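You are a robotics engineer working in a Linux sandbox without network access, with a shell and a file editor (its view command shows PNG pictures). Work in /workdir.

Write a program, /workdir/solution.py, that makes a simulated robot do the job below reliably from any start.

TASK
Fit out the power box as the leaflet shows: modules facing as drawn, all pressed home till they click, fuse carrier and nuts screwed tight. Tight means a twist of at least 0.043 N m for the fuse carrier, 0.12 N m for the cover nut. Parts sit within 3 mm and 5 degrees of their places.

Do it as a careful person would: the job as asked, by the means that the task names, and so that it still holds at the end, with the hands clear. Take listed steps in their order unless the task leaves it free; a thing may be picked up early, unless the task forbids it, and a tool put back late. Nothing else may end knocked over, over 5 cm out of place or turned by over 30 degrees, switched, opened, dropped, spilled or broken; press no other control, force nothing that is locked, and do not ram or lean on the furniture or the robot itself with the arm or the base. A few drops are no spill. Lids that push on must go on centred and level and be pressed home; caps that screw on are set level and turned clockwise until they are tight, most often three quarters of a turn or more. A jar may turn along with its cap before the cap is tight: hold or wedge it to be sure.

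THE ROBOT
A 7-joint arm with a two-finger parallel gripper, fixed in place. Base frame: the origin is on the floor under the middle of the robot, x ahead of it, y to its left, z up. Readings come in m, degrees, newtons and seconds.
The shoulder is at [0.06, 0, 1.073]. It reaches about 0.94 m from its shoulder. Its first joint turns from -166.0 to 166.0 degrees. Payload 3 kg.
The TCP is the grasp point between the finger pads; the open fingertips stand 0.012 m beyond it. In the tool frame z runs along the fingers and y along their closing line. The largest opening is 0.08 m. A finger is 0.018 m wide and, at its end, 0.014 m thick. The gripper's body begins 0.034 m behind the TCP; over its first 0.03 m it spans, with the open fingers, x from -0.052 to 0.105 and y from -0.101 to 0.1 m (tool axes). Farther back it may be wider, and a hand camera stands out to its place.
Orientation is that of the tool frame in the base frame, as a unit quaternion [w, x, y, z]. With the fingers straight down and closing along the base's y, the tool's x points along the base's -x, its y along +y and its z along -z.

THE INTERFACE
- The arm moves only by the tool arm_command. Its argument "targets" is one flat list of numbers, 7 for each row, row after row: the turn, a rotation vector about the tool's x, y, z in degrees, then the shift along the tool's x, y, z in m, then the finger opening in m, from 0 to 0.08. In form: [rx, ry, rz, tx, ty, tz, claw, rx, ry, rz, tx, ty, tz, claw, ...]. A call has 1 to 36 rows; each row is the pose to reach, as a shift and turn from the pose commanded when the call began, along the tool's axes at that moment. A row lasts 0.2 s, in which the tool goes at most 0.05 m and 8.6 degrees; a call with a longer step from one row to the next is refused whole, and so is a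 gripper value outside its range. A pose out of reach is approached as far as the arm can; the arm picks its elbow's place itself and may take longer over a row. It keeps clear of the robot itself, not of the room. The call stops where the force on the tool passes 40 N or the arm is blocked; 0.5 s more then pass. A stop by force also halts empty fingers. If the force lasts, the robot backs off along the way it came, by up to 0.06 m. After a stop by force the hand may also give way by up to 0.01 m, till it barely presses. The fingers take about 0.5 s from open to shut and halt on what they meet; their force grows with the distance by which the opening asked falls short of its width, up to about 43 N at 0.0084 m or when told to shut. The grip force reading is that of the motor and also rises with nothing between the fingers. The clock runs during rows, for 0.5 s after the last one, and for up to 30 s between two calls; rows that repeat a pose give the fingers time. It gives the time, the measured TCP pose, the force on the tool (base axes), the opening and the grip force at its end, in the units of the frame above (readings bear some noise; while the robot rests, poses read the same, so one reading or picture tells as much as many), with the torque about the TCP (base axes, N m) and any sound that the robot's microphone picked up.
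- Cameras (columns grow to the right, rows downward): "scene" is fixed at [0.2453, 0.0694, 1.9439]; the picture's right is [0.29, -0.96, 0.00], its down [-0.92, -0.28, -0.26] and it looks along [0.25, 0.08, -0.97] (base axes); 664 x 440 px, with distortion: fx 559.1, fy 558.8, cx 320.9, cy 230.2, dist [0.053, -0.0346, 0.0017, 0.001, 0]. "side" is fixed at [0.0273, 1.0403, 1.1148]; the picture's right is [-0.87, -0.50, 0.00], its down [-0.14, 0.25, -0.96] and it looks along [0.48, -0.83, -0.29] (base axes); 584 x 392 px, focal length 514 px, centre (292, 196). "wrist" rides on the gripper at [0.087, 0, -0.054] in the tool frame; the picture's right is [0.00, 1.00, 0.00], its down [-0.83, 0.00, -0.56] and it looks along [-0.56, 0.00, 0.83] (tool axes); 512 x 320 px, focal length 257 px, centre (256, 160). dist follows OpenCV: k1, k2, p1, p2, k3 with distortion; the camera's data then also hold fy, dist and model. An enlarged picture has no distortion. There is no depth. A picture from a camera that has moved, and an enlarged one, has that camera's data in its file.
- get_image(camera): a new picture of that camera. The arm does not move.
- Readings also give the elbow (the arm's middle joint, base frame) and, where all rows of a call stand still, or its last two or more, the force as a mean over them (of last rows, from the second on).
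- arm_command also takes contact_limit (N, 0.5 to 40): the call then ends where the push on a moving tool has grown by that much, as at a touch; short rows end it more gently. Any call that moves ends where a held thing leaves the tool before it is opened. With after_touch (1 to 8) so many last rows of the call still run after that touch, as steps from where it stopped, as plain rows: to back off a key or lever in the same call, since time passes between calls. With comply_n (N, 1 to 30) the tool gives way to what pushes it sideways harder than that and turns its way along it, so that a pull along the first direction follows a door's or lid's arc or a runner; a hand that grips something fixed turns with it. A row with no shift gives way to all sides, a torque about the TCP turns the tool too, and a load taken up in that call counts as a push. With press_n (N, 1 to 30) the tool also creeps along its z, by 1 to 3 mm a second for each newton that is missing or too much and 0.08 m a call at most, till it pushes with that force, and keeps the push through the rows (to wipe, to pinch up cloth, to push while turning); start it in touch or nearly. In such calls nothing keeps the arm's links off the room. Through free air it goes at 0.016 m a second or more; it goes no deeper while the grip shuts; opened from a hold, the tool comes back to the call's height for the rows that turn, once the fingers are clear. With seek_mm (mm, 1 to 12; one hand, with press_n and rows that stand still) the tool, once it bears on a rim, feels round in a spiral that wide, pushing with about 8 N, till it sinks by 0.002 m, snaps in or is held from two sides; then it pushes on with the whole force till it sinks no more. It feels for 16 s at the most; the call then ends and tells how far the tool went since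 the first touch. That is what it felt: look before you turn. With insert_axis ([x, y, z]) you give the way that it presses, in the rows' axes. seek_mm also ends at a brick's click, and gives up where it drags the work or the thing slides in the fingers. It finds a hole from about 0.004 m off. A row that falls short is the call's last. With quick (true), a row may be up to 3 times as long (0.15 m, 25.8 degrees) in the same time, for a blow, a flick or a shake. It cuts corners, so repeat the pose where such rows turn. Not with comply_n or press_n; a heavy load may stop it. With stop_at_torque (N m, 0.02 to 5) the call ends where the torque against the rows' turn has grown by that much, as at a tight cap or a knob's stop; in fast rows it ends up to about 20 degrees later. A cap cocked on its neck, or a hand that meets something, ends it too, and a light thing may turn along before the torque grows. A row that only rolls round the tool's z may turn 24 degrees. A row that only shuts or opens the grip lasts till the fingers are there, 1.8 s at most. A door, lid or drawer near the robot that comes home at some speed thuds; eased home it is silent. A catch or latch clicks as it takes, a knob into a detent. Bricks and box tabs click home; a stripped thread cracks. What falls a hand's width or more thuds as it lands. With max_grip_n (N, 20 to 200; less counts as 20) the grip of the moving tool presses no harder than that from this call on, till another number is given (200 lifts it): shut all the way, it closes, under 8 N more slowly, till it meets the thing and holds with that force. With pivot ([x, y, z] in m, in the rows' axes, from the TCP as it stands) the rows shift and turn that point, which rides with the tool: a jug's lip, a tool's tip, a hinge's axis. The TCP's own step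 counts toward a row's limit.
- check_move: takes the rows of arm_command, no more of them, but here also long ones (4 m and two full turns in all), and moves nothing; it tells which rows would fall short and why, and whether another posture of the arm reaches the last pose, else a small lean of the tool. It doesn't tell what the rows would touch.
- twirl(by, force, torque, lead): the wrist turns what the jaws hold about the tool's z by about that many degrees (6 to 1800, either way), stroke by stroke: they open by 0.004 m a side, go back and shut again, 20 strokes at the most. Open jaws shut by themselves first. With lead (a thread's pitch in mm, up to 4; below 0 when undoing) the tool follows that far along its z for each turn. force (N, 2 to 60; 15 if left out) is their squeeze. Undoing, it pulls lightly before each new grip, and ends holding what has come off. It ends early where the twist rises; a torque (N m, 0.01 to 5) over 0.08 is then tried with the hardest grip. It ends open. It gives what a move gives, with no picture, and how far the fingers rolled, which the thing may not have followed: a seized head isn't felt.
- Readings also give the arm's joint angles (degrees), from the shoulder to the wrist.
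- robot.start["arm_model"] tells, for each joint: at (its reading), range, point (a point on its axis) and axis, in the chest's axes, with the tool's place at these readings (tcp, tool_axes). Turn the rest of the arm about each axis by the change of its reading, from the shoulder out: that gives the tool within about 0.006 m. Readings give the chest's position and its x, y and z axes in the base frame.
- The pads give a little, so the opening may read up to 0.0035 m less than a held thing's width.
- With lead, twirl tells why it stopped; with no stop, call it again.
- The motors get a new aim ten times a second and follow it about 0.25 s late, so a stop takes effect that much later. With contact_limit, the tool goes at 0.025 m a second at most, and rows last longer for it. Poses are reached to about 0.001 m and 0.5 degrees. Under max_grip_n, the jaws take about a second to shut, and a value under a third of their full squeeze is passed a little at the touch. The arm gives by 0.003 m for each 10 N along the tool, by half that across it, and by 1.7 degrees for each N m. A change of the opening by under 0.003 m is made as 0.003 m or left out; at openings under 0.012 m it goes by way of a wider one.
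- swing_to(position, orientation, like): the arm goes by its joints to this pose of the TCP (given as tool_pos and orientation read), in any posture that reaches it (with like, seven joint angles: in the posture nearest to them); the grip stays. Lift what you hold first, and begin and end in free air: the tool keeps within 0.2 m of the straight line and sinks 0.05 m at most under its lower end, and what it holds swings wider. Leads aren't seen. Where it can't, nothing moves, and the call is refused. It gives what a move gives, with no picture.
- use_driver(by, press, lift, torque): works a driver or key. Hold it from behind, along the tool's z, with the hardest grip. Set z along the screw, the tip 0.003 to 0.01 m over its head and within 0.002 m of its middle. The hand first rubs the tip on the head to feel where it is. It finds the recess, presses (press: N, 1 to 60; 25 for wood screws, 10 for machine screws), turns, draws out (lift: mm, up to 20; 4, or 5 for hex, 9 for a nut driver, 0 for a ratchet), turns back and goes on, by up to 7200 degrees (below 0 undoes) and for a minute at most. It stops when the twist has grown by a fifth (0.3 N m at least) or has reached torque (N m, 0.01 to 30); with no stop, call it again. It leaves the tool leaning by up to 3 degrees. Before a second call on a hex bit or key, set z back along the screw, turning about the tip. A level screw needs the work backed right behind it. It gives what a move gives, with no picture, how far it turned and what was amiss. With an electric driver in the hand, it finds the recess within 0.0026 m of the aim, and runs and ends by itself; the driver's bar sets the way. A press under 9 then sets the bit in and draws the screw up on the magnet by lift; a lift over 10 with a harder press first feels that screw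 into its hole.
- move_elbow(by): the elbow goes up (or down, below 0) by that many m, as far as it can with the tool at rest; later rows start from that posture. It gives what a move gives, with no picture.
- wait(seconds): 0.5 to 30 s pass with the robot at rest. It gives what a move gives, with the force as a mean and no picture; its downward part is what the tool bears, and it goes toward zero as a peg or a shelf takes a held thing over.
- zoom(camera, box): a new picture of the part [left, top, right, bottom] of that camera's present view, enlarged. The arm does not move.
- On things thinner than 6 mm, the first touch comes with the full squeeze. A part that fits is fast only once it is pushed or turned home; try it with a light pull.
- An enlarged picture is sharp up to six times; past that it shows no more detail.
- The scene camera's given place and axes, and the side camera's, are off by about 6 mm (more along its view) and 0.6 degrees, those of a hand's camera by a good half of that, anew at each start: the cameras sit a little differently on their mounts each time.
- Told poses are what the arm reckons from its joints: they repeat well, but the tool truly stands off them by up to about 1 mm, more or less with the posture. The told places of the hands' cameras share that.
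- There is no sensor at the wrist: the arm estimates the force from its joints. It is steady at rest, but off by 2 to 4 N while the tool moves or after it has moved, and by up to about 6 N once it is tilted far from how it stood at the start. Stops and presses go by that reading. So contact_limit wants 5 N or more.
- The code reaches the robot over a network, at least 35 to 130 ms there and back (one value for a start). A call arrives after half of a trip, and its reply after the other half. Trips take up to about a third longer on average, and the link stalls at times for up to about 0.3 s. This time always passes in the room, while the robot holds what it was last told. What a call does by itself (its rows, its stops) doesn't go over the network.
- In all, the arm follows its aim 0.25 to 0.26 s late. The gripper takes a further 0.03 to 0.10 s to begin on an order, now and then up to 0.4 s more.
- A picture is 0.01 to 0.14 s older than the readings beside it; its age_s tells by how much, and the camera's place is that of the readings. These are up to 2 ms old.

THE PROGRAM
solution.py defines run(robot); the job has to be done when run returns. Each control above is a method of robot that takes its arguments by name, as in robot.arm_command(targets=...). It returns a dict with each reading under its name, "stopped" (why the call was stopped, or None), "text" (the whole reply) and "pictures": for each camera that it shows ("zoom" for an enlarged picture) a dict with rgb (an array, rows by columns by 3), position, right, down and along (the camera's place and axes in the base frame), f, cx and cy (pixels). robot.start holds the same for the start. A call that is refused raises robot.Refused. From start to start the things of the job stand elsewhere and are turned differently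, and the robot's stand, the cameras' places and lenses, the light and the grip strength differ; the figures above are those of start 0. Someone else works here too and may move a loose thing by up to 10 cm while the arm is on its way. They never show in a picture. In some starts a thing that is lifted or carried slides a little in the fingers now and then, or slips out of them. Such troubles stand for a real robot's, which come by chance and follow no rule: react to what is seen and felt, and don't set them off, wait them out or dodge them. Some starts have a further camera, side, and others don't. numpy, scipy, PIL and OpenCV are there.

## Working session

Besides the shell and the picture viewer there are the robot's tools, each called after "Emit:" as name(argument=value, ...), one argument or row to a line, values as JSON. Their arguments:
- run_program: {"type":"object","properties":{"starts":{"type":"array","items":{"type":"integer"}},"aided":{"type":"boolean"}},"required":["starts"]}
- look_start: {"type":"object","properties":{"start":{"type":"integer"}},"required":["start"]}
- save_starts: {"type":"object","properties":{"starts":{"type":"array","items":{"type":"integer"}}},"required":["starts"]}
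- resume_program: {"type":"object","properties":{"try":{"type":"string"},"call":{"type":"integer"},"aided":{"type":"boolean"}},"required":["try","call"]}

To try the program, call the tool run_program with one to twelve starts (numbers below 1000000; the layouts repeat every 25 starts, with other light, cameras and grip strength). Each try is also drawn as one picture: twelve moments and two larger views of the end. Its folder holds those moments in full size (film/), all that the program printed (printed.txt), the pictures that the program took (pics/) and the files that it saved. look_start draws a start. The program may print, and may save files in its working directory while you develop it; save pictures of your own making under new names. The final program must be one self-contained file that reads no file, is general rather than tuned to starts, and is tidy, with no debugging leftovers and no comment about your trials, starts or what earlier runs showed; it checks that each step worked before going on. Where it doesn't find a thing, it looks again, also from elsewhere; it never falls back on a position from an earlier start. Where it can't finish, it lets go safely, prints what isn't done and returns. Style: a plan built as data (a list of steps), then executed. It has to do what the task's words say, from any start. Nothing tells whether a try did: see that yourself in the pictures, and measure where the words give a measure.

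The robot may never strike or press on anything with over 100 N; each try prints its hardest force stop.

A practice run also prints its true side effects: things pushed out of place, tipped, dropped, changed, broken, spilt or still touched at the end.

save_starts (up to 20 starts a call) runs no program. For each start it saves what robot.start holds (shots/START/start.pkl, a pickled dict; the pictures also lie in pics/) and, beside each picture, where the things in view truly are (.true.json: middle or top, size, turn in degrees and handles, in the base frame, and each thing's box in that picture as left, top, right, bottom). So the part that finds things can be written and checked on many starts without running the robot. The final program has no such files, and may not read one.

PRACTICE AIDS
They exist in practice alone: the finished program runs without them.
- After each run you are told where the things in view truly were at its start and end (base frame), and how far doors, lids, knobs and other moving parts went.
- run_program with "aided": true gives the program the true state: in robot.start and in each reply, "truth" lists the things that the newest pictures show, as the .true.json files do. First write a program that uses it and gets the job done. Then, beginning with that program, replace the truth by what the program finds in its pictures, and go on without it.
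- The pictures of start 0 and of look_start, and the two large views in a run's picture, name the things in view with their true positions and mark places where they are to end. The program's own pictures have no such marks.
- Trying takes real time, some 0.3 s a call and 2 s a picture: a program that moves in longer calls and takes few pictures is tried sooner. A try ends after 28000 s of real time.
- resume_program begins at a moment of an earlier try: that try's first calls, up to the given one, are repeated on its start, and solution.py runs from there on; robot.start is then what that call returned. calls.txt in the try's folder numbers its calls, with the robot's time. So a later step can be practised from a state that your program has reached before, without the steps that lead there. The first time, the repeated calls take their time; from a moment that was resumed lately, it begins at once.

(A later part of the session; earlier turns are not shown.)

```bash
cd /workdir && cat parts/a_*.py parts/b_*.py parts/c_*.py
```

```text
"""Fits out the power box: finds the parts with the wrist camera, stands them up and mounts them in the leaflet's order.

Poses are 4 x 4 matrices in the base frame. Lengths are in m, those of shapes in mm, angles in degrees.
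"""
from copy import copy
from dataclasses import dataclass
from itertools import product

import cv2
import numpy as np
from numpy.linalg import inv, norm
from scipy.optimize import least_squares
from scipy.spatial.transform import Rotation


class Trouble(Exception):
    """A try at a step went wrong; the step may be tried again."""


class Refusal(Trouble):
    """The robot refused a call."""


# ---------------------------------------------------------------- geometry

def turn(axis, degrees):
    angle = np.radians(np.asarray(degrees, float))
    i, j = (axis + 1) % 3, (axis + 2) % 3
    pose = np.zeros(angle.shape + (4, 4)) + np.eye(4)
    pose[..., i, i] = pose[..., j, j] = np.cos(angle)
    pose[..., j, i], pose[..., i, j] = np.sin(angle), -np.sin(angle)
    return pose


def Rx(degrees):
    return turn(0, degrees)


def Ry(degrees):
    return turn(1, degrees)


def Rz(degrees):
    return turn(2, degrees)


def shift(*xyz):
    vector = np.stack(np.broadcast_arrays(*xyz), -1) if len(xyz) == 3 else np.asarray(xyz[0], float)
    pose = np.zeros(vector.shape[:-1] + (4, 4)) + np.eye(4)
    pose[..., :3, 3] = vector
    return pose


def up(height):
    return shift(0, 0, height)


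def apply(pose, points):
    return np.asarray(points) @ pose[:3, :3].T + pose[:3, 3]


def unit(vectors):
    return vectors / (norm(vectors, axis=-1, keepdims=True) + 1e-12)


def motion(six):
    """The pose for a shift and a rotation vector (radians)."""
    pose = shift(six[:3])
    pose[:3, :3] = Rotation.from_rotvec(six[3:]).as_matrix()
    return pose


def change(start, end):
    """The shift and rotation vector that lead from one pose to another, in the axes of the first."""
    step = inv(start) @ end
    return np.r_[step[:3, 3], Rotation.from_matrix(step[:3, :3]).as_rotvec()]


def apart(start, end):
    """The distance and the angle between two poses."""
    six = change(start, end)
    return norm(six[:3]), np.degrees(norm(six[3:]))


def heading(vector):
    return np.degrees(np.arctan2(vector[..., 1], vector[..., 0]))


def pitch_of(tool):
    """By how much the tool leans about its closing line; above 0 the camera's side is the high one."""
    return np.degrees(np.arctan2(tool[2, 0], -tool[2, 2]))


def block(low, high):
    """A box between two corners (mm), as a matrix that maps the cube from -1 to 1 onto it."""
    low, high = np.array(low) / 1000, np.array(high) / 1000
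    return shift((low + high) / 2) @ np.diag([*abs(high - low) / 2, 1])


def gaps(first, second):
    """How far each of some blocks is at least from each of some others (below 0 where they overlap)."""
    a, b = np.broadcast_arrays(first[:, None], second[None])
    edges = np.concatenate([a[..., :3, :3], b[..., :3, :3]], -1).swapaxes(-1, -2)
    faces = unit(edges)
    crossed = np.cross(faces[..., :3, None, :], faces[..., None, 3:, :]).reshape(*a.shape[:2], 9, 3)
    axes = np.concatenate([faces, unit(crossed + 1e-9)], -2)
    apart = abs(axes @ (a - b)[..., :3, 3:])[..., 0]
    return (apart - abs(axes @ edges.swapaxes(-1, -2)).sum(-1)).max(-1)


DOWN = Ry(180)


# ---------------------------------------------------------------- the arm

SHOULDER = np.array([0.06, 0.0, 1.073])
LINKS = [shift(a, 0, 0) @ Rx(twist) @ shift(0, 0, d) for a, d, twist in
         [(0, 0, 0), (0, 0, -90), (0, .316, 90), (.0825, 0, 90), (-.0825, .384, -90), (0, 0, 90), (.088, 0, 90)]]
FLANGE = shift(0, 0, .207) @ Rz(135)
SIGN, ZERO = np.array([1, 1, 1, -1, 1, -1, 1]), np.array([0, 0, 0, 0, 0, 180, 45])
LIMITS = np.array([[-164, 164], [-99, 99], [-164, 164], [6, 174], [-164, 164], [-33, 179], [-209, 119]])
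REAR = -0.045       # the robot doesn't let its elbow go everywhere behind this x
FOLD = (40, 80), (167, 159)     # turns of the elbow aside, and how far it may bend there before the wrist nears the shoulder
CAMERA = shift(.087, 0, -.054) @ Ry(-34.2) @ Rz(90)


def link_frames(joints):
    """The poses of the seven links and of the tool."""
    frames, pose = [], shift(SHOULDER)
    for link, spin in zip(LINKS, Rz(joints * SIGN + ZERO)):
        pose = pose @ link @ spin
        frames.append(pose)
    return np.array(frames + [pose @ FLANGE])


def postures(pose, last):
    """The sets of joint angles that give this tool pose with the last joint at one of some angles."""
    q7 = last + ZERO[6]
    wrist = pose @ inv(FLANGE) @ Rz(-q7) @ inv(LINKS[6])
    reach = np.einsum("nij,ni->nj", wrist[:, :3, :3], wrist[:, :3, 3] - SHOULDER)
    upper, fore = np.hypot(.316, .0825), np.hypot(.384, .0825)
    bend = ((reach ** 2).sum(1) - upper ** 2 - fore ** 2) / (2 * upper * fore)
    q4 = -np.arctan2(.0825, .316) - np.arctan2(.0825, .384) - np.arccos(np.clip(bend, -1, 1))
    across = .0825 * np.cos(q4) + .316 * np.sin(q4) - .0825
    along = .316 * np.cos(q4) - .0825 * np.sin(q4) + .384
    i = np.tile(np.flatnonzero((abs(bend) < 1) & (abs(reach[:, 2]) < abs(across))), 2)
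    q5 = np.arcsin(reach[i, 2] / across[i])
    q5[len(i) // 2:] = np.pi - q5[len(i) // 2:]
    q6 = np.arctan2(along[i], across[i] * np.cos(q5)) - np.arctan2(reach[i, 1], reach[i, 0])
    q4, q5, q6 = np.degrees([q4[i], q5, q6])
    arm = wrist[i] @ Rz(-q6) @ Rx(-90) @ Rz(-q5) @ Rx(90) @ Rz(-q4) @ Rx(-90)
    q1, q2, q3 = heading(arm[:, :, 2]), np.degrees(np.arccos(np.clip(arm[:, 2, 2], -1, 1))), heading(arm[:, 2, :2] * [-1, 1])
    angles = np.vstack([np.c_[q1, q2, q3, q4, q5, q6, q7[i]], np.c_[q1 + 180, -q2, q3 + 180, q4, q5, q6, q7[i]]])
    middle = LIMITS.mean(1)
    joints = ((angles - ZERO) * SIGN - middle + 180) % 360 - 180 + middle
    elbow_ahead = np.tile(SHOULDER[0] + arm[:, 0, :3] @ [.0825, 0, .316], 2) > REAR + 0.015
    unfolded = joints[:, 3] < np.interp(abs(joints[:, 2]), *FOLD)
    return joints[elbow_ahead & unfolded & ((joints > LIMITS[:, 0] + 4) & (joints < LIMITS[:, 1] - 4)).all(1)]


def strain(joints):
    """How awkward a posture is: joints near their limits, the elbow or the wrist turned aside."""
    share = (joints - LIMITS.mean(1)) / (np.ptp(LIMITS, axis=1) / 2)
    return (share ** 8).sum(-1) + 2 * share[..., 2] ** 2 + share[..., 4] ** 2


def posture(pose, like=None):
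    """The easiest posture for a tool pose, or the one nearest to another; None if it is out of reach."""
    options = postures(pose, np.arange(-205, 116, 1.5))
    if len(options) and abs(options[:, 1]).min() < 3:       # the first and third joints are nearly in line and change fast
        options = np.vstack([options, postures(pose, options[abs(options[:, 1]).argmin(), 6] + np.arange(-3, 3, 0.03))])
    if len(options):
        return options[np.argmin(strain(options) if like is None else norm(options - like, axis=1))]


# ---------------------------------------------------------------- shapes

def rect(width, length, z, x=0, y=0):
    return np.array([[x + a * width / 2, y + b * length / 2, z] for a, b in ((-1, -1), (1, -1), (1, 1), (-1, 1))])


def disc(diameter, z, x=0, y=0, corners=24):
    angle = np.arange(corners) * 2 * np.pi / corners
    return np.c_[x + diameter / 2 * np.cos(angle), y + diameter / 2 * np.sin(angle), np.full(corners, z)]


class Solid:
    """A convex piece lofted through rings (bottom first); a single ring is a flat marking."""

    def __init__(self, paint, *rings, rounding=0.0):
        rings = np.array(rings, float) / 1000
        ahead = np.roll(rings, -1, 1)
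        self.paint, self.rounding, self.flat = paint, rounding / 1000, len(rings) == 1
        self.points = rings.reshape(-1, 3)
        ends = rings[[0, -1]]
        bottom, top = unit(np.cross(ends[:, 1] - ends[:, 0], ends[:, 2] - ends[:, 1]))
        sides = unit(np.cross(ahead[:-1] - rings[:-1], rings[1:] - rings[:-1]))
        row = np.ones((1,) + rings.shape[1:])
        bands = np.concatenate([row * (bottom if self.flat else -bottom), sides, row * top])
        around = np.stack([rings, ahead, bands[:-1], bands[1:]], 2)
        upward = np.stack([rings[:-1], rings[1:], sides, np.roll(sides, 1, 1)], 2)
        self.edges = np.concatenate([around, upward]).reshape(-1, 4, 3)     # two ends and two face normals each
        walls = unit(np.cross(ahead - rings, top)) if self.flat else sides
        self.normals = np.vstack([top, -bottom, walls.reshape(-1, 3)])
        self.offsets = (self.normals @ self.points.T).max(1) + self.rounding + 1e-5

    def distance(self, eye, rays, shrink=0.0):
        """After how many of their lengths some rays meet the piece (infinite where they miss it), and its normals there."""
        rate = rays @ self.normals.T
        share = (self.offsets - shrink - self.normals @ eye) / np.where(abs(rate) < 1e-12, 1e-12, rate)
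        enter, leave = np.where(rate < 0, share, 0), np.where(rate >= 0, share, np.inf).min(1)
        return np.where(enter.max(1) < leave, enter.max(1), np.inf), self.normals[enter.argmax(1)]

    def moved(self, pose):
        solid, turned_by = copy(self), pose[:3, :3].T
        solid.points, solid.normals = apply(pose, self.points), self.normals @ turned_by
        solid.edges = np.concatenate([apply(pose, self.edges[:, :2]), self.edges[:, 2:] @ turned_by], 1)
        solid.offsets = self.offsets + solid.normals @ pose[:3, 3]
        return solid

    def hides(self, eye, points):
        return np.zeros(len(points), bool) if self.flat else self.distance(eye, points - eye, 0.0004)[0] < 1


def slab(paint, width, length, low, high, rounding=0.0):
    size = width - 2 * rounding, length - 2 * rounding
    return Solid(paint, rect(*size, low + rounding), rect(*size, high - rounding), rounding=rounding)


def turned(paint, *profile, x=0):
    """A round piece from (diameter, height) pairs."""
    return Solid(paint, *[disc(diameter, z, x) for diameter, z in profile])


def module(width, paint, *details):
    body = Solid("body", rect(width - 8.7, 32.3, -20), rect(width - 5.1, 35.9, -16), rect(width - 5.1, 35.9, 0))
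    return [body, slab(paint, width, 45, 0, 12, rounding=1), *details]


def rocker(paint, mark):
    def sloping(ring):
        return ring + np.outer(ring[:, 1], [0, 0, 0.083])
    return [Solid(paint, rect(16.6, 35.1, 11), sloping(rect(16.6, 35.1, 13.45)), rounding=0.6),
            Solid(mark, sloping(rect(8, 3.2, 14.2, y=-13.5)))]


FACE = 12.3
BACK_ROW = [shift(x, .039, 0) for x in (-.069, -.0345, 0, .0345, .069)]
FRONT_ROW = [shift((i - 3.5) * .023, -.039, 0) for i in range(8)]
STUDS = [shift(x, 0, 0) for x in (-.108, .108)]
SLOTS = [Solid("black", rect(width, 36.2, 0.05, *place[:2, 3] * 1000))
         for place, width in zip(BACK_ROW + FRONT_ROW, [40.2, 17.2] * 2 + [40.2] + [17.2] * 8)]
BOX_TOP = [Solid("metal", rect(243.3, 163.2, 0)), *SLOTS]
BOX_HEIGHT = 0.045
TABLE = rect(1.2, 0.7, -BOX_HEIGHT, y=0.095)        # its corners, from the box that is screwed to it

SHAPES = {
    "socket": module(45, "white", *[Solid("black", disc(d, FACE, x, y))
                                    for d, x, y in ((8.6, 0, 11), (6.3, 9.5, -9), (6.3, -9.5, -9))]),
    "dimmer": module(45, "white", *[Solid("black", disc(1.9, FACE, *Rz(a)[:2, 0] * 18, 8)) for a in range(-30, 211, 40)],
                     turned("metal", (6, 12), (6, 19.6), (4.4, 21))),
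    "switch": module(22, "white", *rocker("white", "red")),
    "main switch": module(22, "red", *rocker("red", "white")),
    "fuse": module(22, "gloss", Solid("black", disc(6.8, 12.1))),
    "blank": module(22, "grey"),
    "lamp": module(22, "green", turned("white", (6, 12), (6, 16.6), (4.4, 18))),
    "charger": module(22, "blue", *[Solid(paint, rect(w, h, z, y=y)) for y in (8.5, -8.5)
                                    for paint, w, h, z in (("black", 13, 6, FACE), ("white", 10.3, 2.3, FACE + .1))]),
    "data": module(22, "yellow", Solid("black", rect(12.9, 9.8, FACE, y=2.3)), Solid("black", rect(6, 4.4, FACE, y=-5))),
    "carrier": [turned("black", (14.8, 0), (16, 0.6), (16, 15.4), (14.8, 16)), turned("white", (4.2, -22), (6, -20.5), (6, 0))],
    "lens": [turned("orange", (13.5, 0), (13.5, 7.8), (12.9, 11.3), (7, 12.5))],
    "knob": [turned("grey", (23.4, 0), (23.4, 8.8), (22.3, 14.8), (12, 15.8))],
    "nut": [turned("brass", (17.5, 0), (17.5, 10.6), (16.2, 13.8), (8, 14.8))],
    "cover": [slab("cream", 244, 164, 0, 8), *[Solid("gap", rect(185.2, 46.8, 8.05, y=y)) for y in (39, -39)],
              *[Solid("black", disc(5.5, 8.05, x)) for x in (108, -108)], slab("cream", 98, 12, 8, 26)],
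    "cover's bars": [Solid("cream", rect(w, h, 0, x, y), rect(w, h, 8, x, y)) for w, h, x, y in
                     ((244, 20, 0, 72), (244, 32, 0, 0), (244, 20, 0, -72), (30, 164, 107, 0), (30, 164, -107, 0))],
    "rack": [slab("wood", 230, 44, -28, 0, rounding=1), Solid("black", disc(7.5, 0.05))],
    "box": [slab("metal", 244, 164, -45, 0), *SLOTS, slab("metal", 292, 24, -45, -42), slab("metal", 278, 10, -42, -39),
            *[turned("metal", (5, 0), (5, 17), x=x) for x in (-108, 108)]],
    "leaflet": [Solid("gap", rect(420, 297, -4, y=148.5), rect(420, 297, 0, y=148.5))],
    "easel": [Solid("gap", rect(424, 190, 0, y=98), rect(424, 190, 6, y=98))],
    "finger": [Solid("gap", rect(18, 14, -6, y=7), rect(18, 14, 12, y=7)),
               Solid("gap", rect(22, 19, -34, y=17.5), rect(22, 19, -6, y=17.5))],
}
BLOCKS = {kind: np.array([block(s.points.min(0) * 1000 - s.rounding * 1000, s.points.max(0) * 1000 + s.rounding * 1000)
                          for s in solids if not s.flat]) for kind, solids in SHAPES.items()}
CORNERS = {kind: np.vstack([s.points + s.rounding * np.sign(s.points - s.points.mean(0)) for s in solids if not s.flat])
           for kind, solids in SHAPES.items()}

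SQUARE = ("socket", "dimmer")
NARROW = ("blank", "switch", "main switch", "fuse", "lamp", "charger", "data")
CAPS = ("lens", "knob", "nut")
ROUND = ("carrier", *CAPS)
FACINGS = {     # the turns in which a module looks different
    **dict.fromkeys(SQUARE, (0, 90, 180, 270)), **dict.fromkeys(("switch", "main switch", "data"), (0, 180)),
}


@dataclass(eq=False)
class Thing:
    kind: str
    pose: np.ndarray
    likelihood: float = 0.0
    mounted: bool = False
    studied: bool = False       # for a cap: it was seen from straight above, so it is known how it lies

    @property
    def solids(self):
        return SHAPES[self.kind]

    @property
    def blocks(self):
        return self.pose @ BLOCKS[self.kind]

    @property
    def corners(self):
        return apply(self.pose, CORNERS[self.kind])

    @property
    def middle(self):
        return apply(self.pose, (CORNERS[self.kind].min(0) + CORNERS[self.kind].max(0)) / 2)

    @property
    def floor(self):
        return self.corners[:, 2].min()

    @property
    def radius(self):
        return norm(self.corners - self.middle, axis=1).max()

    @property
    def tilt(self):
        return np.degrees(np.arccos(np.clip(self.pose[2, 2], -1, 1)))


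def overlap(first, second):
    """How deep two things would be in each other."""
    return -gaps(first.blocks, second.blocks).min()


def resting(kind, turned_by):
    """A thing's pose, turned so, with its middle over the origin and its lowest point at height 0."""
    thing = Thing(kind, turned_by)
    return shift(*-thing.middle[:2], -thing.floor) @ turned_by


def fingers(tool, opening):
    return [Thing("finger", tool @ Rz(side) @ shift(0, opening / 2, 0)) for side in (0, 180)]
```

```bash
cd /workdir && cat parts/d_*.py parts/e_*.py
```

```text
# ---------------------------------------------------------------- seeing

class View:
    """A picture with its camera; mount corrects the camera's told pose."""

    def __init__(self, picture, mount):
        self.rgb = picture["rgb"].astype(np.float32)
        self.focal, self.centre = picture["f"], np.array([picture["cx"], picture["cy"]]) - 0.5
        self.told = shift(picture["position"])
        self.told[:3, :3] = Rotation.from_matrix(np.c_[picture["right"], picture["down"], picture["along"]]).as_matrix()
        self.pose = self.told @ mount
        self.eye = self.pose[:3, 3]
        self.image = cv2.GaussianBlur(np.sqrt(self.rgb + 8), (0, 0), 0.8)
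        red, green, blue = 2 * np.log(self.image).transpose(2, 0, 1)
        self.tints = np.dstack([(red + green + blue) / 3, green - (red + blue) / 2, (red - blue) / 2])

    def project(self, points):
        local = (points - self.eye) @ self.pose[:3, :3]
        return local[..., :2] / np.maximum(local[..., 2:], 1e-3) * self.focal + self.centre

    def rays(self, pixels):
        slope = (pixels - self.centre) / self.focal
        return np.concatenate([slope, np.ones_like(slope[..., :1])], -1) @ self.pose[:3, :3].T

    def scale(self, point):
        """Pixels per mm at a point."""
        return self.focal / max((point - self.eye) @ self.pose[:3, 2], 0.01) / 1000

    def on_level(self, pixels, height):
        rays = self.rays(pixels)
        return self.eye + rays * (height - self.eye[2]) / np.minimum(rays[..., 2:], -1e-3)

    def inside(self, pixels, border=1):
        return ((pixels > border) & (pixels < np.array(self.rgb.shape[1::-1]) - 1 - border)).all(-1)


def sample(image, pixels):
    return cv2.remap(image, np.asarray(pixels, np.float32), None, cv2.INTER_LINEAR, borderMode=cv2.BORDER_REPLICATE)


def outline(solids, pose, view, screens=()):
    """Points on a shape's visible edges, their pixels and the edges' normals in the picture.

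    screens are things that may stand in the way.
    """
    eye = apply(inv(pose), view.eye)
    points, along, owner = [], [], []
    for index, solid in enumerate(solids):
        a, b, left, right = solid.edges.transpose(1, 0, 2)
        ray = unit(eye - a)
        facing_left, facing_right = (left * ray).sum(1), (right * ray).sum(1)
        rim = (facing_left > 0) != (facing_right > 0)
        sharp = solid.flat | ((left * right).sum(1) < 0.6) & (solid.rounding == 0)
        drawn = rim | sharp & (np.minimum(facing_left, facing_right) > 0.1)
        bulge = unit(left * abs(facing_right)[:, None] + right * abs(facing_left)[:, None]) * solid.rounding
        length = norm(view.project(apply(pose, a)) - view.project(apply(pose, b)), axis=1)
        count = np.where(drawn, np.clip(np.round(length / 5), 1, 80), 0).astype(int)
        i = np.repeat(np.arange(len(a)), count)
        share = (np.arange(len(i)) - np.repeat(np.cumsum(count) - count, count) + 0.5) / count[i]
        points.append(a[i] + share[:, None] * (b - a)[i] + bulge[i])
        along.append(unit(b - a)[i])
        owner.append(np.full(len(i), index))
    points, along, owner = np.vstack(points), np.vstack(along), np.concatenate(owner)
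    pixels = view.project(apply(pose, points))
    seen = view.inside(pixels, 3)
    for index, solid in enumerate(solids):
        seen &= ~solid.hides(eye, points) | (owner == index)
    for screen in screens:
        back = inv(screen.pose)
        for solid in screen.solids:
            seen &= ~solid.hides(apply(back, view.eye), apply(back @ pose, points))
    tangent = unit(view.project(apply(pose, points + 1e-4 * along)) - pixels)
    return points[seen], pixels[seen], (tangent[:, ::-1] * [1, -1])[seen]


def find_edges(view, pixels, normals, reach):
    """The nearest clear colour step along each normal: its offset in pixels and how clear it is (0 to 1)."""
    steps = np.arange(-int(reach) - 2, int(reach) + 3)
    line = pixels[:, None] + normals[:, None] * steps[:, None]
    aside = (normals[:, ::-1] * [1.5, -1.5])[:, None]
    profile = sum(sample(view.image, line + k * aside) for k in (-1, 0, 1)) / 3
    slope = norm(profile[:, 2:] - profile[:, :-2], axis=2)
    before, peak, after = slope[:, :-2], slope[:, 1:-1], slope[:, 2:]
    clear = peak ** 2 / (peak ** 2 + 0.6 ** 2) * ((peak >= before) & (peak > after))
    best = (clear * np.sqrt(peak) * np.exp(-0.7 * (steps[2:-2] / reach) ** 2)).argmax(1)
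    before, peak, after, clear = (v[np.arange(len(best)), best] for v in (before, peak, after, clear))
    return steps[2:-2][best] + np.clip(0.5 * (after - before) / np.maximum(2 * peak - before - after, 1e-6), -0.5, 0.5), clear


def refine(solids, pose, view, spread, reaches, screens=(), axes=np.eye(4)):
    """Fits a shape's pose to the edges in a view; also tells what share of its edges is there.

    spread says how far it may be off along and about some axes (m, radians); reaches are in pixels.
    """
    origin, weights, total = shift(pose[:3, 3] - axes[:3, 3]) @ axes, np.asarray(spread, float) ** -2, np.zeros(6)
    local = inv(origin) @ pose
    for reach in reaches:
        points, pixels, normals = outline(solids, pose, view, screens)
        if len(points) < 12:
            return pose, 0.0
        offset, clear = find_edges(view, pixels, normals, reach)
        moved = [view.project(apply(origin @ motion(total + d) @ local, points)) for d in np.eye(6) * 1e-5]
        slopes = ((moved - pixels) * normals).sum(2) / 1e-5
        step = np.zeros(6)
        for share in (1, 0.6, 0.35, 0.25):
            trust = slopes * clear / (1 + ((offset - step @ slopes) / max(share * reach, 0.6)) ** 2) ** 2 / 4
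            step = np.linalg.solve(trust @ slopes.T + np.diag(weights), trust @ offset - total * weights)
        total += step
        pose = origin @ motion(total) @ local
    return pose, float(np.mean(clear * (abs(offset - step @ slopes) < 1.5)))


def edge_maps(image, slack, blind=False):
    """For each of eight directions, how clear an edge lies within some pixels of each place; blind pixels tell nothing."""
    dy, dx = np.gradient(image, axis=(0, 1))
    xx, xy, yy = (dx * dx).sum(2), (dx * dy).sum(2), (dy * dy).sum(2)
    size = 2 * int(np.ceil(slack)) + 1
    maps = []
    for angle in np.arange(8) * np.pi / 4:
        power = np.maximum((xx - yy) * np.cos(angle) + 2 * xy * np.sin(angle) - 0.3 * (xx + yy), 0)
        clear = np.float32(np.minimum(power / (power + 0.06), np.where(blind, 0.45, 1)))
        near = cv2.dilate(clear, cv2.getStructuringElement(cv2.MORPH_ELLIPSE, (size, size)))
        maps.append(np.pad(cv2.blur(near, (size, size))[1:-1, 1:-1], 1, constant_values=0.35))
    return np.array(maps)


def search(solids, turns, spots, view, maps, screens=()):
    """Tries a shape in each of some turns at each of some spots; gives a (score, pose) for each turn, best first."""
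    middle, corner = spots.mean(0), np.array(maps.shape[:0:-1])[:, None, None] - 1
    local = np.float32((spots - middle) @ view.pose[:3, :3]).T[:, :, None]
    hits = []
    for pose in shift(middle) @ turns:
        points, _, normals = outline(solids, pose, view, screens)
        skip = len(points) // 80 + 1
        seen = local + np.float32(apply(inv(view.pose) @ pose, points[::skip])).T[:, None]
        column, row = np.clip(np.int32(seen[:2] / seen[2] * view.focal + view.centre[:, None, None] + 0.5), 0, corner)
        scores = (maps[np.int32(np.round(heading(normals[::skip]) / 22.5)) % 8, row, column] - 0.4).sum(1) * skip
        hits.append((scores.max(), shift(spots[scores.argmax()] - middle) @ pose))
    return sorted(hits, key=lambda hit: -hit[0])


def find_box(view, guess, span, yaws):
    """Searches the level plane round a guess for the pattern of the box's slots; gives the pose and the likeness."""
    cell = 0.003 if span > 0.1 else 0.001
    half = np.round(np.array([.118, .078]) / cell).astype(int)
    pattern = np.ones(2 * half[::-1] + 1, np.float32)
    for slot in SLOTS:
        cv2.fillConvexPoly(pattern, np.int32((slot.points[:, :2] / cell + half) * 16), 0, shift=4)
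    nx, ny = half + int(span / cell)
    y, x = np.mgrid[-ny:ny + 1, -nx:nx + 1] * cell
    grey, found = view.image.mean(2), []
    for frame in guess @ Rz(yaws):
        flat = sample(grey, view.project(apply(frame, np.dstack([x, y, 0 * x]))))
        _, likeness, _, corner = cv2.minMaxLoc(cv2.matchTemplate(flat, pattern, cv2.TM_CCOEFF_NORMED))
        found.append((frame @ shift(*(corner + half - [nx, ny]) * cell, 0), likeness))
    return max(found, key=lambda hit: hit[1])


def calibrate(sightings, box):
    """The camera's mount and the box's pose that agree best with (told camera pose, box as seen from it) pairs."""
    def misfit(x):
        rows = [change(box @ motion(x[6:]), told @ motion(x[:6]) @ seen) * [1, 1, 1, .25, .25, .25] for told, seen in sightings]
        return np.r_[np.ravel(rows), x[:6] * 0.03, x[9:11] * 0.3] * 1000
    fit = least_squares(misfit, np.zeros(12), loss="soft_l1", f_scale=0.5)
    return motion(fit.x[:6]), box @ motion(fit.x[6:]), abs(fit.fun).max() / 1000



# ---------------------------------------------------------------- telling things apart

PAINTS = {      # brightness against the table's and its spread; greenness and warmth against grey (all logarithms)
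    "table": (-.1, .4, .10, 0), "metal": (0, .8, 0, 0), "cream": (.3, .35, 0, .08), "white": (.42, .3, 0, .03),
    "grey": (.05, .3, 0, 0), "gloss": (-.5, .4, 0, 0), "body": (-.52, .3, -.01, 0), "black": (-.85, .45, 0, 0),
    "blue": (-.25, .35, -.03, -.41), "green": (-.25, .35, .44, -.05), "red": (-.35, .35, -.45, .55),
    "yellow": (-.05, .35, .45, .68), "wood": (0, .4, .03, .26), "orange": (-.3, .4, .22, .84), "brass": (-.2, .6, .45, .75),
}
FAMILIES = [    # kinds of one outline, and the ways that it can lie, each with the range of turns that look different
    (NARROW, [(np.eye(4), 180), (Ry(81), 360), (Rx(76), 360), (Rx(180), 180)]),
    (SQUARE, [(np.eye(4), 90), (Ry(81), 360), (Rx(180), 90)]),
    *[((kind,), [(np.eye(4), 1), (Ry(90), 360), (Rx(180), 1)]) for kind in ROUND],
]
FINDABLE = {"carrier": 350, "lens": 250, "nut": 300, "knob": 330, "cover": 9000, "rack": 12000,      # least likelihoods
            **dict.fromkeys(NARROW, 800), **dict.fromkeys(SQUARE, 1400)}
LEVELS = {"box": (0, .008, .012), "cover": (.008,), "rack": (0,)}       # heights at which a fallen part may lie on these
LEVEL, LEANING = (.003, .003, .0001, .01, .01, .1), (.003, .003, .002, .12, .12, .1)      # spreads of a resting thing's pose


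def misfit(tints, paint, upward=1.0):
    """How unlike a paint some pixels are; the less a face is turned upward, the darker and greener it shows."""
    if paint not in PAINTS:
        return np.ones(tints.shape[:-1])
    (light, spread, *hue), shade = PAINTS[paint], np.clip(1 - upward, 0, 1)
    hue, seen = np.array(hue), tints[..., 1:] + PAINTS["table"][2:] - np.multiply.outer(shade ** 2, [0.06, -0.02])
    strength = np.clip(seen @ hue / (hue @ hue + 1e-9), 0.6, 1.3)
    off = ((seen - strength[..., None] * hue) ** 2).sum(-1) / (0.03 + 0.15 * norm(hue)) ** 2
    return np.log(spread / 0.35) + np.log1p(off + ((tints[..., 0] - light + 0.55 * shade) / spread) ** 2)


def balance(view, table):
    """Makes a view's tints relative to the table's, as bright as the table is in this view."""
    view.tints -= table
    bare = misfit(view.tints, "table") < 1.2
    if bare.mean() > 0.15:
        view.tints[..., 0] -= np.median(view.tints[bare, 0])
    return view


def in_line(things, view, point, radius):
    """Those things that may show near a point in the view."""
    ray = unit(point - view.eye)
    return [thing for thing in things if norm(np.cross(thing.middle - view.eye, ray)) < thing.radius + 1.5 * radius]


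def edge_gain(solids, pose, view, others):
    """By how many mm the edges of a shape that are there outweigh those that are missing."""
    _, pixels, normals = outline(solids, pose, view, others)
    if not len(pixels):
        return 0.0
    offset, clear = find_edges(view, pixels, normals, 2)
    return (clear * (abs(offset) < 1.5) - 0.4).sum() * 5 / view.scale(pose[:3, 3])


def likeliest(guesses, view, others):
    """Of some things in about one place, the one that best explains the colours and edges there."""
    scale, pixels = view.scale(guesses[0].middle), np.vstack([view.project(thing.corners) for thing in guesses])
    step, size = max(round(0.7 * scale), 1), np.array(view.rgb.shape[1::-1])
    low, high = np.clip([pixels.min(0), pixels.max(0) + 1], 0, size).astype(int)
    row, column = np.mgrid[low[1]:high[1]:step, low[0]:high[0]:step].reshape(2, -1)
    tints, rays = view.tints[row, column], view.rays(np.c_[column, row])

    def painted(things, depth, cost):
        for thing in things:
            eye, local = apply(inv(thing.pose), view.eye), rays @ thing.pose[:3, :3]
            for solid in thing.solids:
                distance, normals = solid.distance(eye, local)
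                i = distance < depth
                depth[i], cost[i] = distance[i], misfit(tints[i], solid.paint, normals[i] @ thing.pose[2, :3])
        return depth, cost

    depth, cost = painted(others, np.full(len(rays), 1e3), misfit(tints, "table"))
    for thing in guesses:
        colours = (cost - painted([thing], depth.copy(), cost.copy())[1]).sum() * (step / scale) ** 2
        thing.likelihood = colours + 8 * edge_gain(thing.solids, thing.pose, view, others)
    return max(guesses, key=lambda thing: thing.likelihood)


def fit(solids, pose, view, others, spread=LEVEL, reaches=(3, 2, 1.2, 0)):
    """As refine, with reaches in mm."""
    scale = view.scale(pose[:3, 3])
    return refine(solids, pose, view, spread, [max(reach * scale, 2) for reach in reaches], others)[0]


def has_hole(thing, view):
    """Whether the middle of a module's face is darker than the rest of it."""
    middle, around = (sample(view.tints, view.project(apply(thing.pose, disc(d, 12) / 1000))[None])[0, :, 0] for d in (4, 15))
    return np.median(middle) < np.median(around) - 0.12


def is_open(cap, view):
    """Whether the rim of a hole shows all round in the upper end of a standing cap."""
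    rim = view.project(apply(cap.pose, disc(0.0065, CORNERS[cap.kind][:, 2].max() * (cap.tilt < 90))))
    return np.percentile(find_edges(view, rim, unit(rim - rim.mean(0)), view.scale(cap.middle))[1], 25) > 0.6


def faces_right(thing, view, others):
    """Whether no other facing suits a module's markings clearly better."""
    guesses = [Thing(thing.kind, thing.pose @ Rz(yaw)) for yaw in FACINGS.get(thing.kind, (0,))]
    return likeliest(guesses, view, others).likelihood < guesses[0].likelihood + 100


def family_of(kind):
    return next(set(family) for family, _ in FAMILIES if kind in family)


def identify(thing, view, others, kinds):
    """A thing with its kind and facing chosen among those that have its outline, and fitted with all its details."""
    alike = sorted({thing.kind, *family_of(thing.kind) & set(kinds)})
    thing = likeliest([Thing(kind, thing.pose @ Rz(yaw)) for kind in alike for yaw in FACINGS.get(kind, (0,))], view, others)
    thing = likeliest([thing, Thing(thing.kind, fit(thing.solids, thing.pose, view, others, reaches=(2, 1.2, 0)))], view, others)
    if thing.kind in ROUND and 25 < thing.tilt < 155:
        thing.pose = shift(thing.pose[:3, 3]) @ Rz(heading(thing.pose[:, 2])) @ Ry(thing.tilt)
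    if thing.kind in ("fuse", "blank") and thing.tilt < 20:
        thing.kind = "fuse" if has_hole(thing, view) else "blank"
    return thing


def patch(middle, span, step):
    line = np.arange(-round(span / step), round(span / step) + 1) * step
    return np.array([[x, y, 0] for x in line for y in line]) + middle


def explained(view, things, border):
    """Where a view is expected to show the edges of known things, or the insides of their holes."""
    mask = np.zeros(view.rgb.shape[:2], np.uint8)
    for thing in things:
        for pixel in outline(thing.solids, thing.pose, view, [other for other in things if other is not thing])[1]:
            cv2.circle(mask, np.int32(np.round(pixel)), border, 1, -1)
        for hole in SLOTS if thing.kind == "box" else []:
            if not any(other.mounted and apart(other.pose, thing.pose @ shift(hole.points.mean(0)))[0] < 0.001
                       for other in things):
                cv2.fillConvexPoly(mask, np.int32(view.project(apply(thing.pose, hole.points))), 1)
    return mask > 0


def recognise(view, spot, span, kinds, others, rests_tried=None):
    """The likeliest thing of these kinds that rests within some span of a spot."""
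    others = in_line(others, view, spot, span + 0.035)
    maps = edge_maps(view.image, 1.5 * view.scale(spot), explained(view, others, 3))
    spots, found = patch(spot, span, 0.002), []
    for family, rests in FAMILIES:
        wanted, core = [kind for kind in family if kind in kinds], SHAPES[family[0]][:2]
        if not wanted:
            continue
        poses = [fit(core, pose, view, others) for rest, turns in rests[:rests_tried] for _, pose in
                 search(core, Rz(np.arange(0, turns, 10)) @ resting(family[0], rest), spots, view, maps, others)[:2]]
        for pose in sorted(poses, key=lambda pose: -edge_gain(core, pose, view, others))[:3]:
            leaning = Thing(family[0], fit(core, pose, view, others, LEANING))
            if leaning.tilt > 20 and edge_gain(core, leaning.pose, view, others) > edge_gain(core, pose, view, others) + 20:
                ray = leaning.middle - view.eye
                pose = shift(ray * (spot[2] - leaning.floor) / ray[2]) @ leaning.pose
            found.append(likeliest([Thing(kind, pose) for kind in wanted], view, others))
    return identify(max(found, key=lambda thing: thing.likelihood), view, others, kinds)


def relocate(thing, view, span, others):
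    """A thing where it shows now, if it has shifted by up to some span but not turned."""
    others = in_line(others, view, thing.middle, span + thing.radius)
    maps = edge_maps(view.image, 1.5 * view.scale(thing.middle), explained(view, others, 3))
    _, pose = search(thing.solids, (shift(-thing.middle) @ thing.pose)[None], patch(thing.middle, span, 0.002),
                     view, maps, others)[0]
    return likeliest([Thing(thing.kind, fit(thing.solids, pose, view, others, (.003, .003, .0001, .001, .001, .001)))],
                     view, others)


def find_on(base, views, kinds, others):
    """Things of these kinds that may lie on the box, the cover or the rack: found in one view, their heights in another."""
    first, second = views
    rows, height = ((0,), 0) if base.kind == "rack" else ((-.055, 0, .055), 0.008)
    for spot in apply(base.pose, [[x, y, height] for x in (-.09, -.03, .03, .09) for y in rows]):
        thing = recognise(first, spot, 0.032, kinds, others)
        if thing.likelihood > FINDABLE[thing.kind] / 3:
            ray, near = thing.middle - first.eye, in_line(others, second, thing.middle, 0.04)
            poses = shift(np.outer(base.pose[2, 3] + np.arange(-0.021, 0.03, 0.0015) - thing.floor, ray / ray[2])) @ thing.pose
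            poses = sorted(poses, key=lambda pose: -edge_gain(thing.solids, pose, second, near))[:4]
            seen = likeliest([Thing(thing.kind, fit(thing.solids, pose, second, near, reaches=(2, 1.2, 0)))
                              for pose in poses], second, near)
            seen.likelihood = np.sqrt(max(seen.likelihood, 0) * thing.likelihood)
            lifts = [lift for level in LEVELS[base.kind] if abs(lift := base.pose[2, 3] + level - seen.floor) < 0.004]
            seen.pose = shift(ray / ray[2] * min(lifts, key=abs, default=0)) @ seen.pose
            if all(norm(seen.middle - other.middle) > 0.012 for other in others if other is not base):
                yield seen


def find_flat(kind, view, spots, others, lean=0):
    """Searches a wide view for the cover or the rack, lying at one of some spots and leaning by up to so much."""
    leans = [Rx(x) @ Ry(y) for x, y in product(range(-lean, lean + 1, 12), repeat=2) if np.hypot(x, y) <= lean]
    turns = np.concatenate([Rz(np.arange(0, 180, 4)) @ leaning @ resting(kind, np.eye(4)) for leaning in leans])
    hits = search(SHAPES[kind], turns, spots, view, edge_maps(view.image, 2))[:6 + lean]
    spread = (.006, .006, .01, .1, .1, .05) if lean else (.006, .006, .0001, .001, .001, .05)
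    poses = [fit(SHAPES[kind], pose, view, others, spread, (8, 5, 0)) for _, pose in hits]
    return max((likeliest([Thing(kind, pose)], view, others) for pose in poses), key=lambda thing: thing.likelihood)


def refit_cover(cover, view, others, table):
    """The cover as it lies in a close view: flat on the table at that height, or leaning on something."""
    leans = ((0, 0, 0), (12, 0, .017), (-12, 0, .017), (20, 0, .028), (-20, 0, .028), (0, 9, .019), (0, -9, .019))
    poses = [fit(cover.solids, up(lift) @ cover.pose @ Rx(x) @ Ry(y), view, others,
                 (.01, .01, .01, .1, .1, .05), (10, 7, 4, 2, 0)) for x, y, lift in leans]
    pose = max(poses, key=lambda pose: edge_gain(cover.solids, pose, view, others))
    if Thing("cover", pose).tilt < 2 and pose[2, 3] < table + 0.004:
        pose = fit(cover.solids, shift(*pose[:2, 3], table) @ Rz(heading(pose[:, 0])), view, others,
                   (.004, .004, .0001, .002, .002, .03))
    return likeliest([Thing("cover", pose)], view, others)


def find_leaflet(view, box, others):
    """The leaflet and the foot of its easel, by the outline that it cuts out of the table's green."""
    green = cv2.GaussianBlur(np.clip(view.tints[..., 1], -0.08, -0.02) * 40, (0, 0), 1)[..., None]
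    spots = apply(box, patch([0, 0.25, -BOX_HEIGHT], 0.25, 0.005))
    turns = Rz(heading(box[:, 0]) + np.arange(-30, 31, 2)) @ Rx(60)
    _, pose = search(SHAPES["leaflet"], turns, spots, view, edge_maps(green, 2), others)[0]
    return [Thing("leaflet", pose, mounted=True), Thing("easel", pose @ Rx(-60), mounted=True)]


def silhouettes(view, things, border):
    mask = np.zeros(view.rgb.shape[:2], np.uint8)
    for thing in things:
        for solid in thing.solids:
            cv2.fillConvexPoly(mask, cv2.convexHull(np.int32(np.round(view.project(apply(thing.pose, solid.points))))), 1)
    return cv2.dilate(mask, np.ones((2 * border + 1,) * 2, np.uint8)) > 0


def oddest_spot(view, box, things, tried):
    """The pixel where the table in a wide view shows most of what no known thing explains, and how much."""
    smooth = cv2.medianBlur(np.uint8(view.image * 15), 41) / 15
    oddness = np.clip(norm(view.image - smooth, axis=2) - 0.8, 0, 1.5) + np.clip(misfit(view.tints, "table") - 1.8, 0, 1)
    table = np.zeros(oddness.shape, np.uint8)
    cv2.fillConvexPoly(table, np.int32(view.project(apply(box, TABLE))), 1)
    oddness *= (cv2.erode(table, np.ones((7, 7), np.uint8)) > 0) & ~silhouettes(view, things, 3)
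    for pixel in tried:
        cv2.circle(oddness, np.int32(pixel), 8, 0, -1)
    _, most, _, pixel = cv2.minMaxLoc(cv2.GaussianBlur(oddness, (0, 0), 3))
    return np.array(pixel, float), most
```

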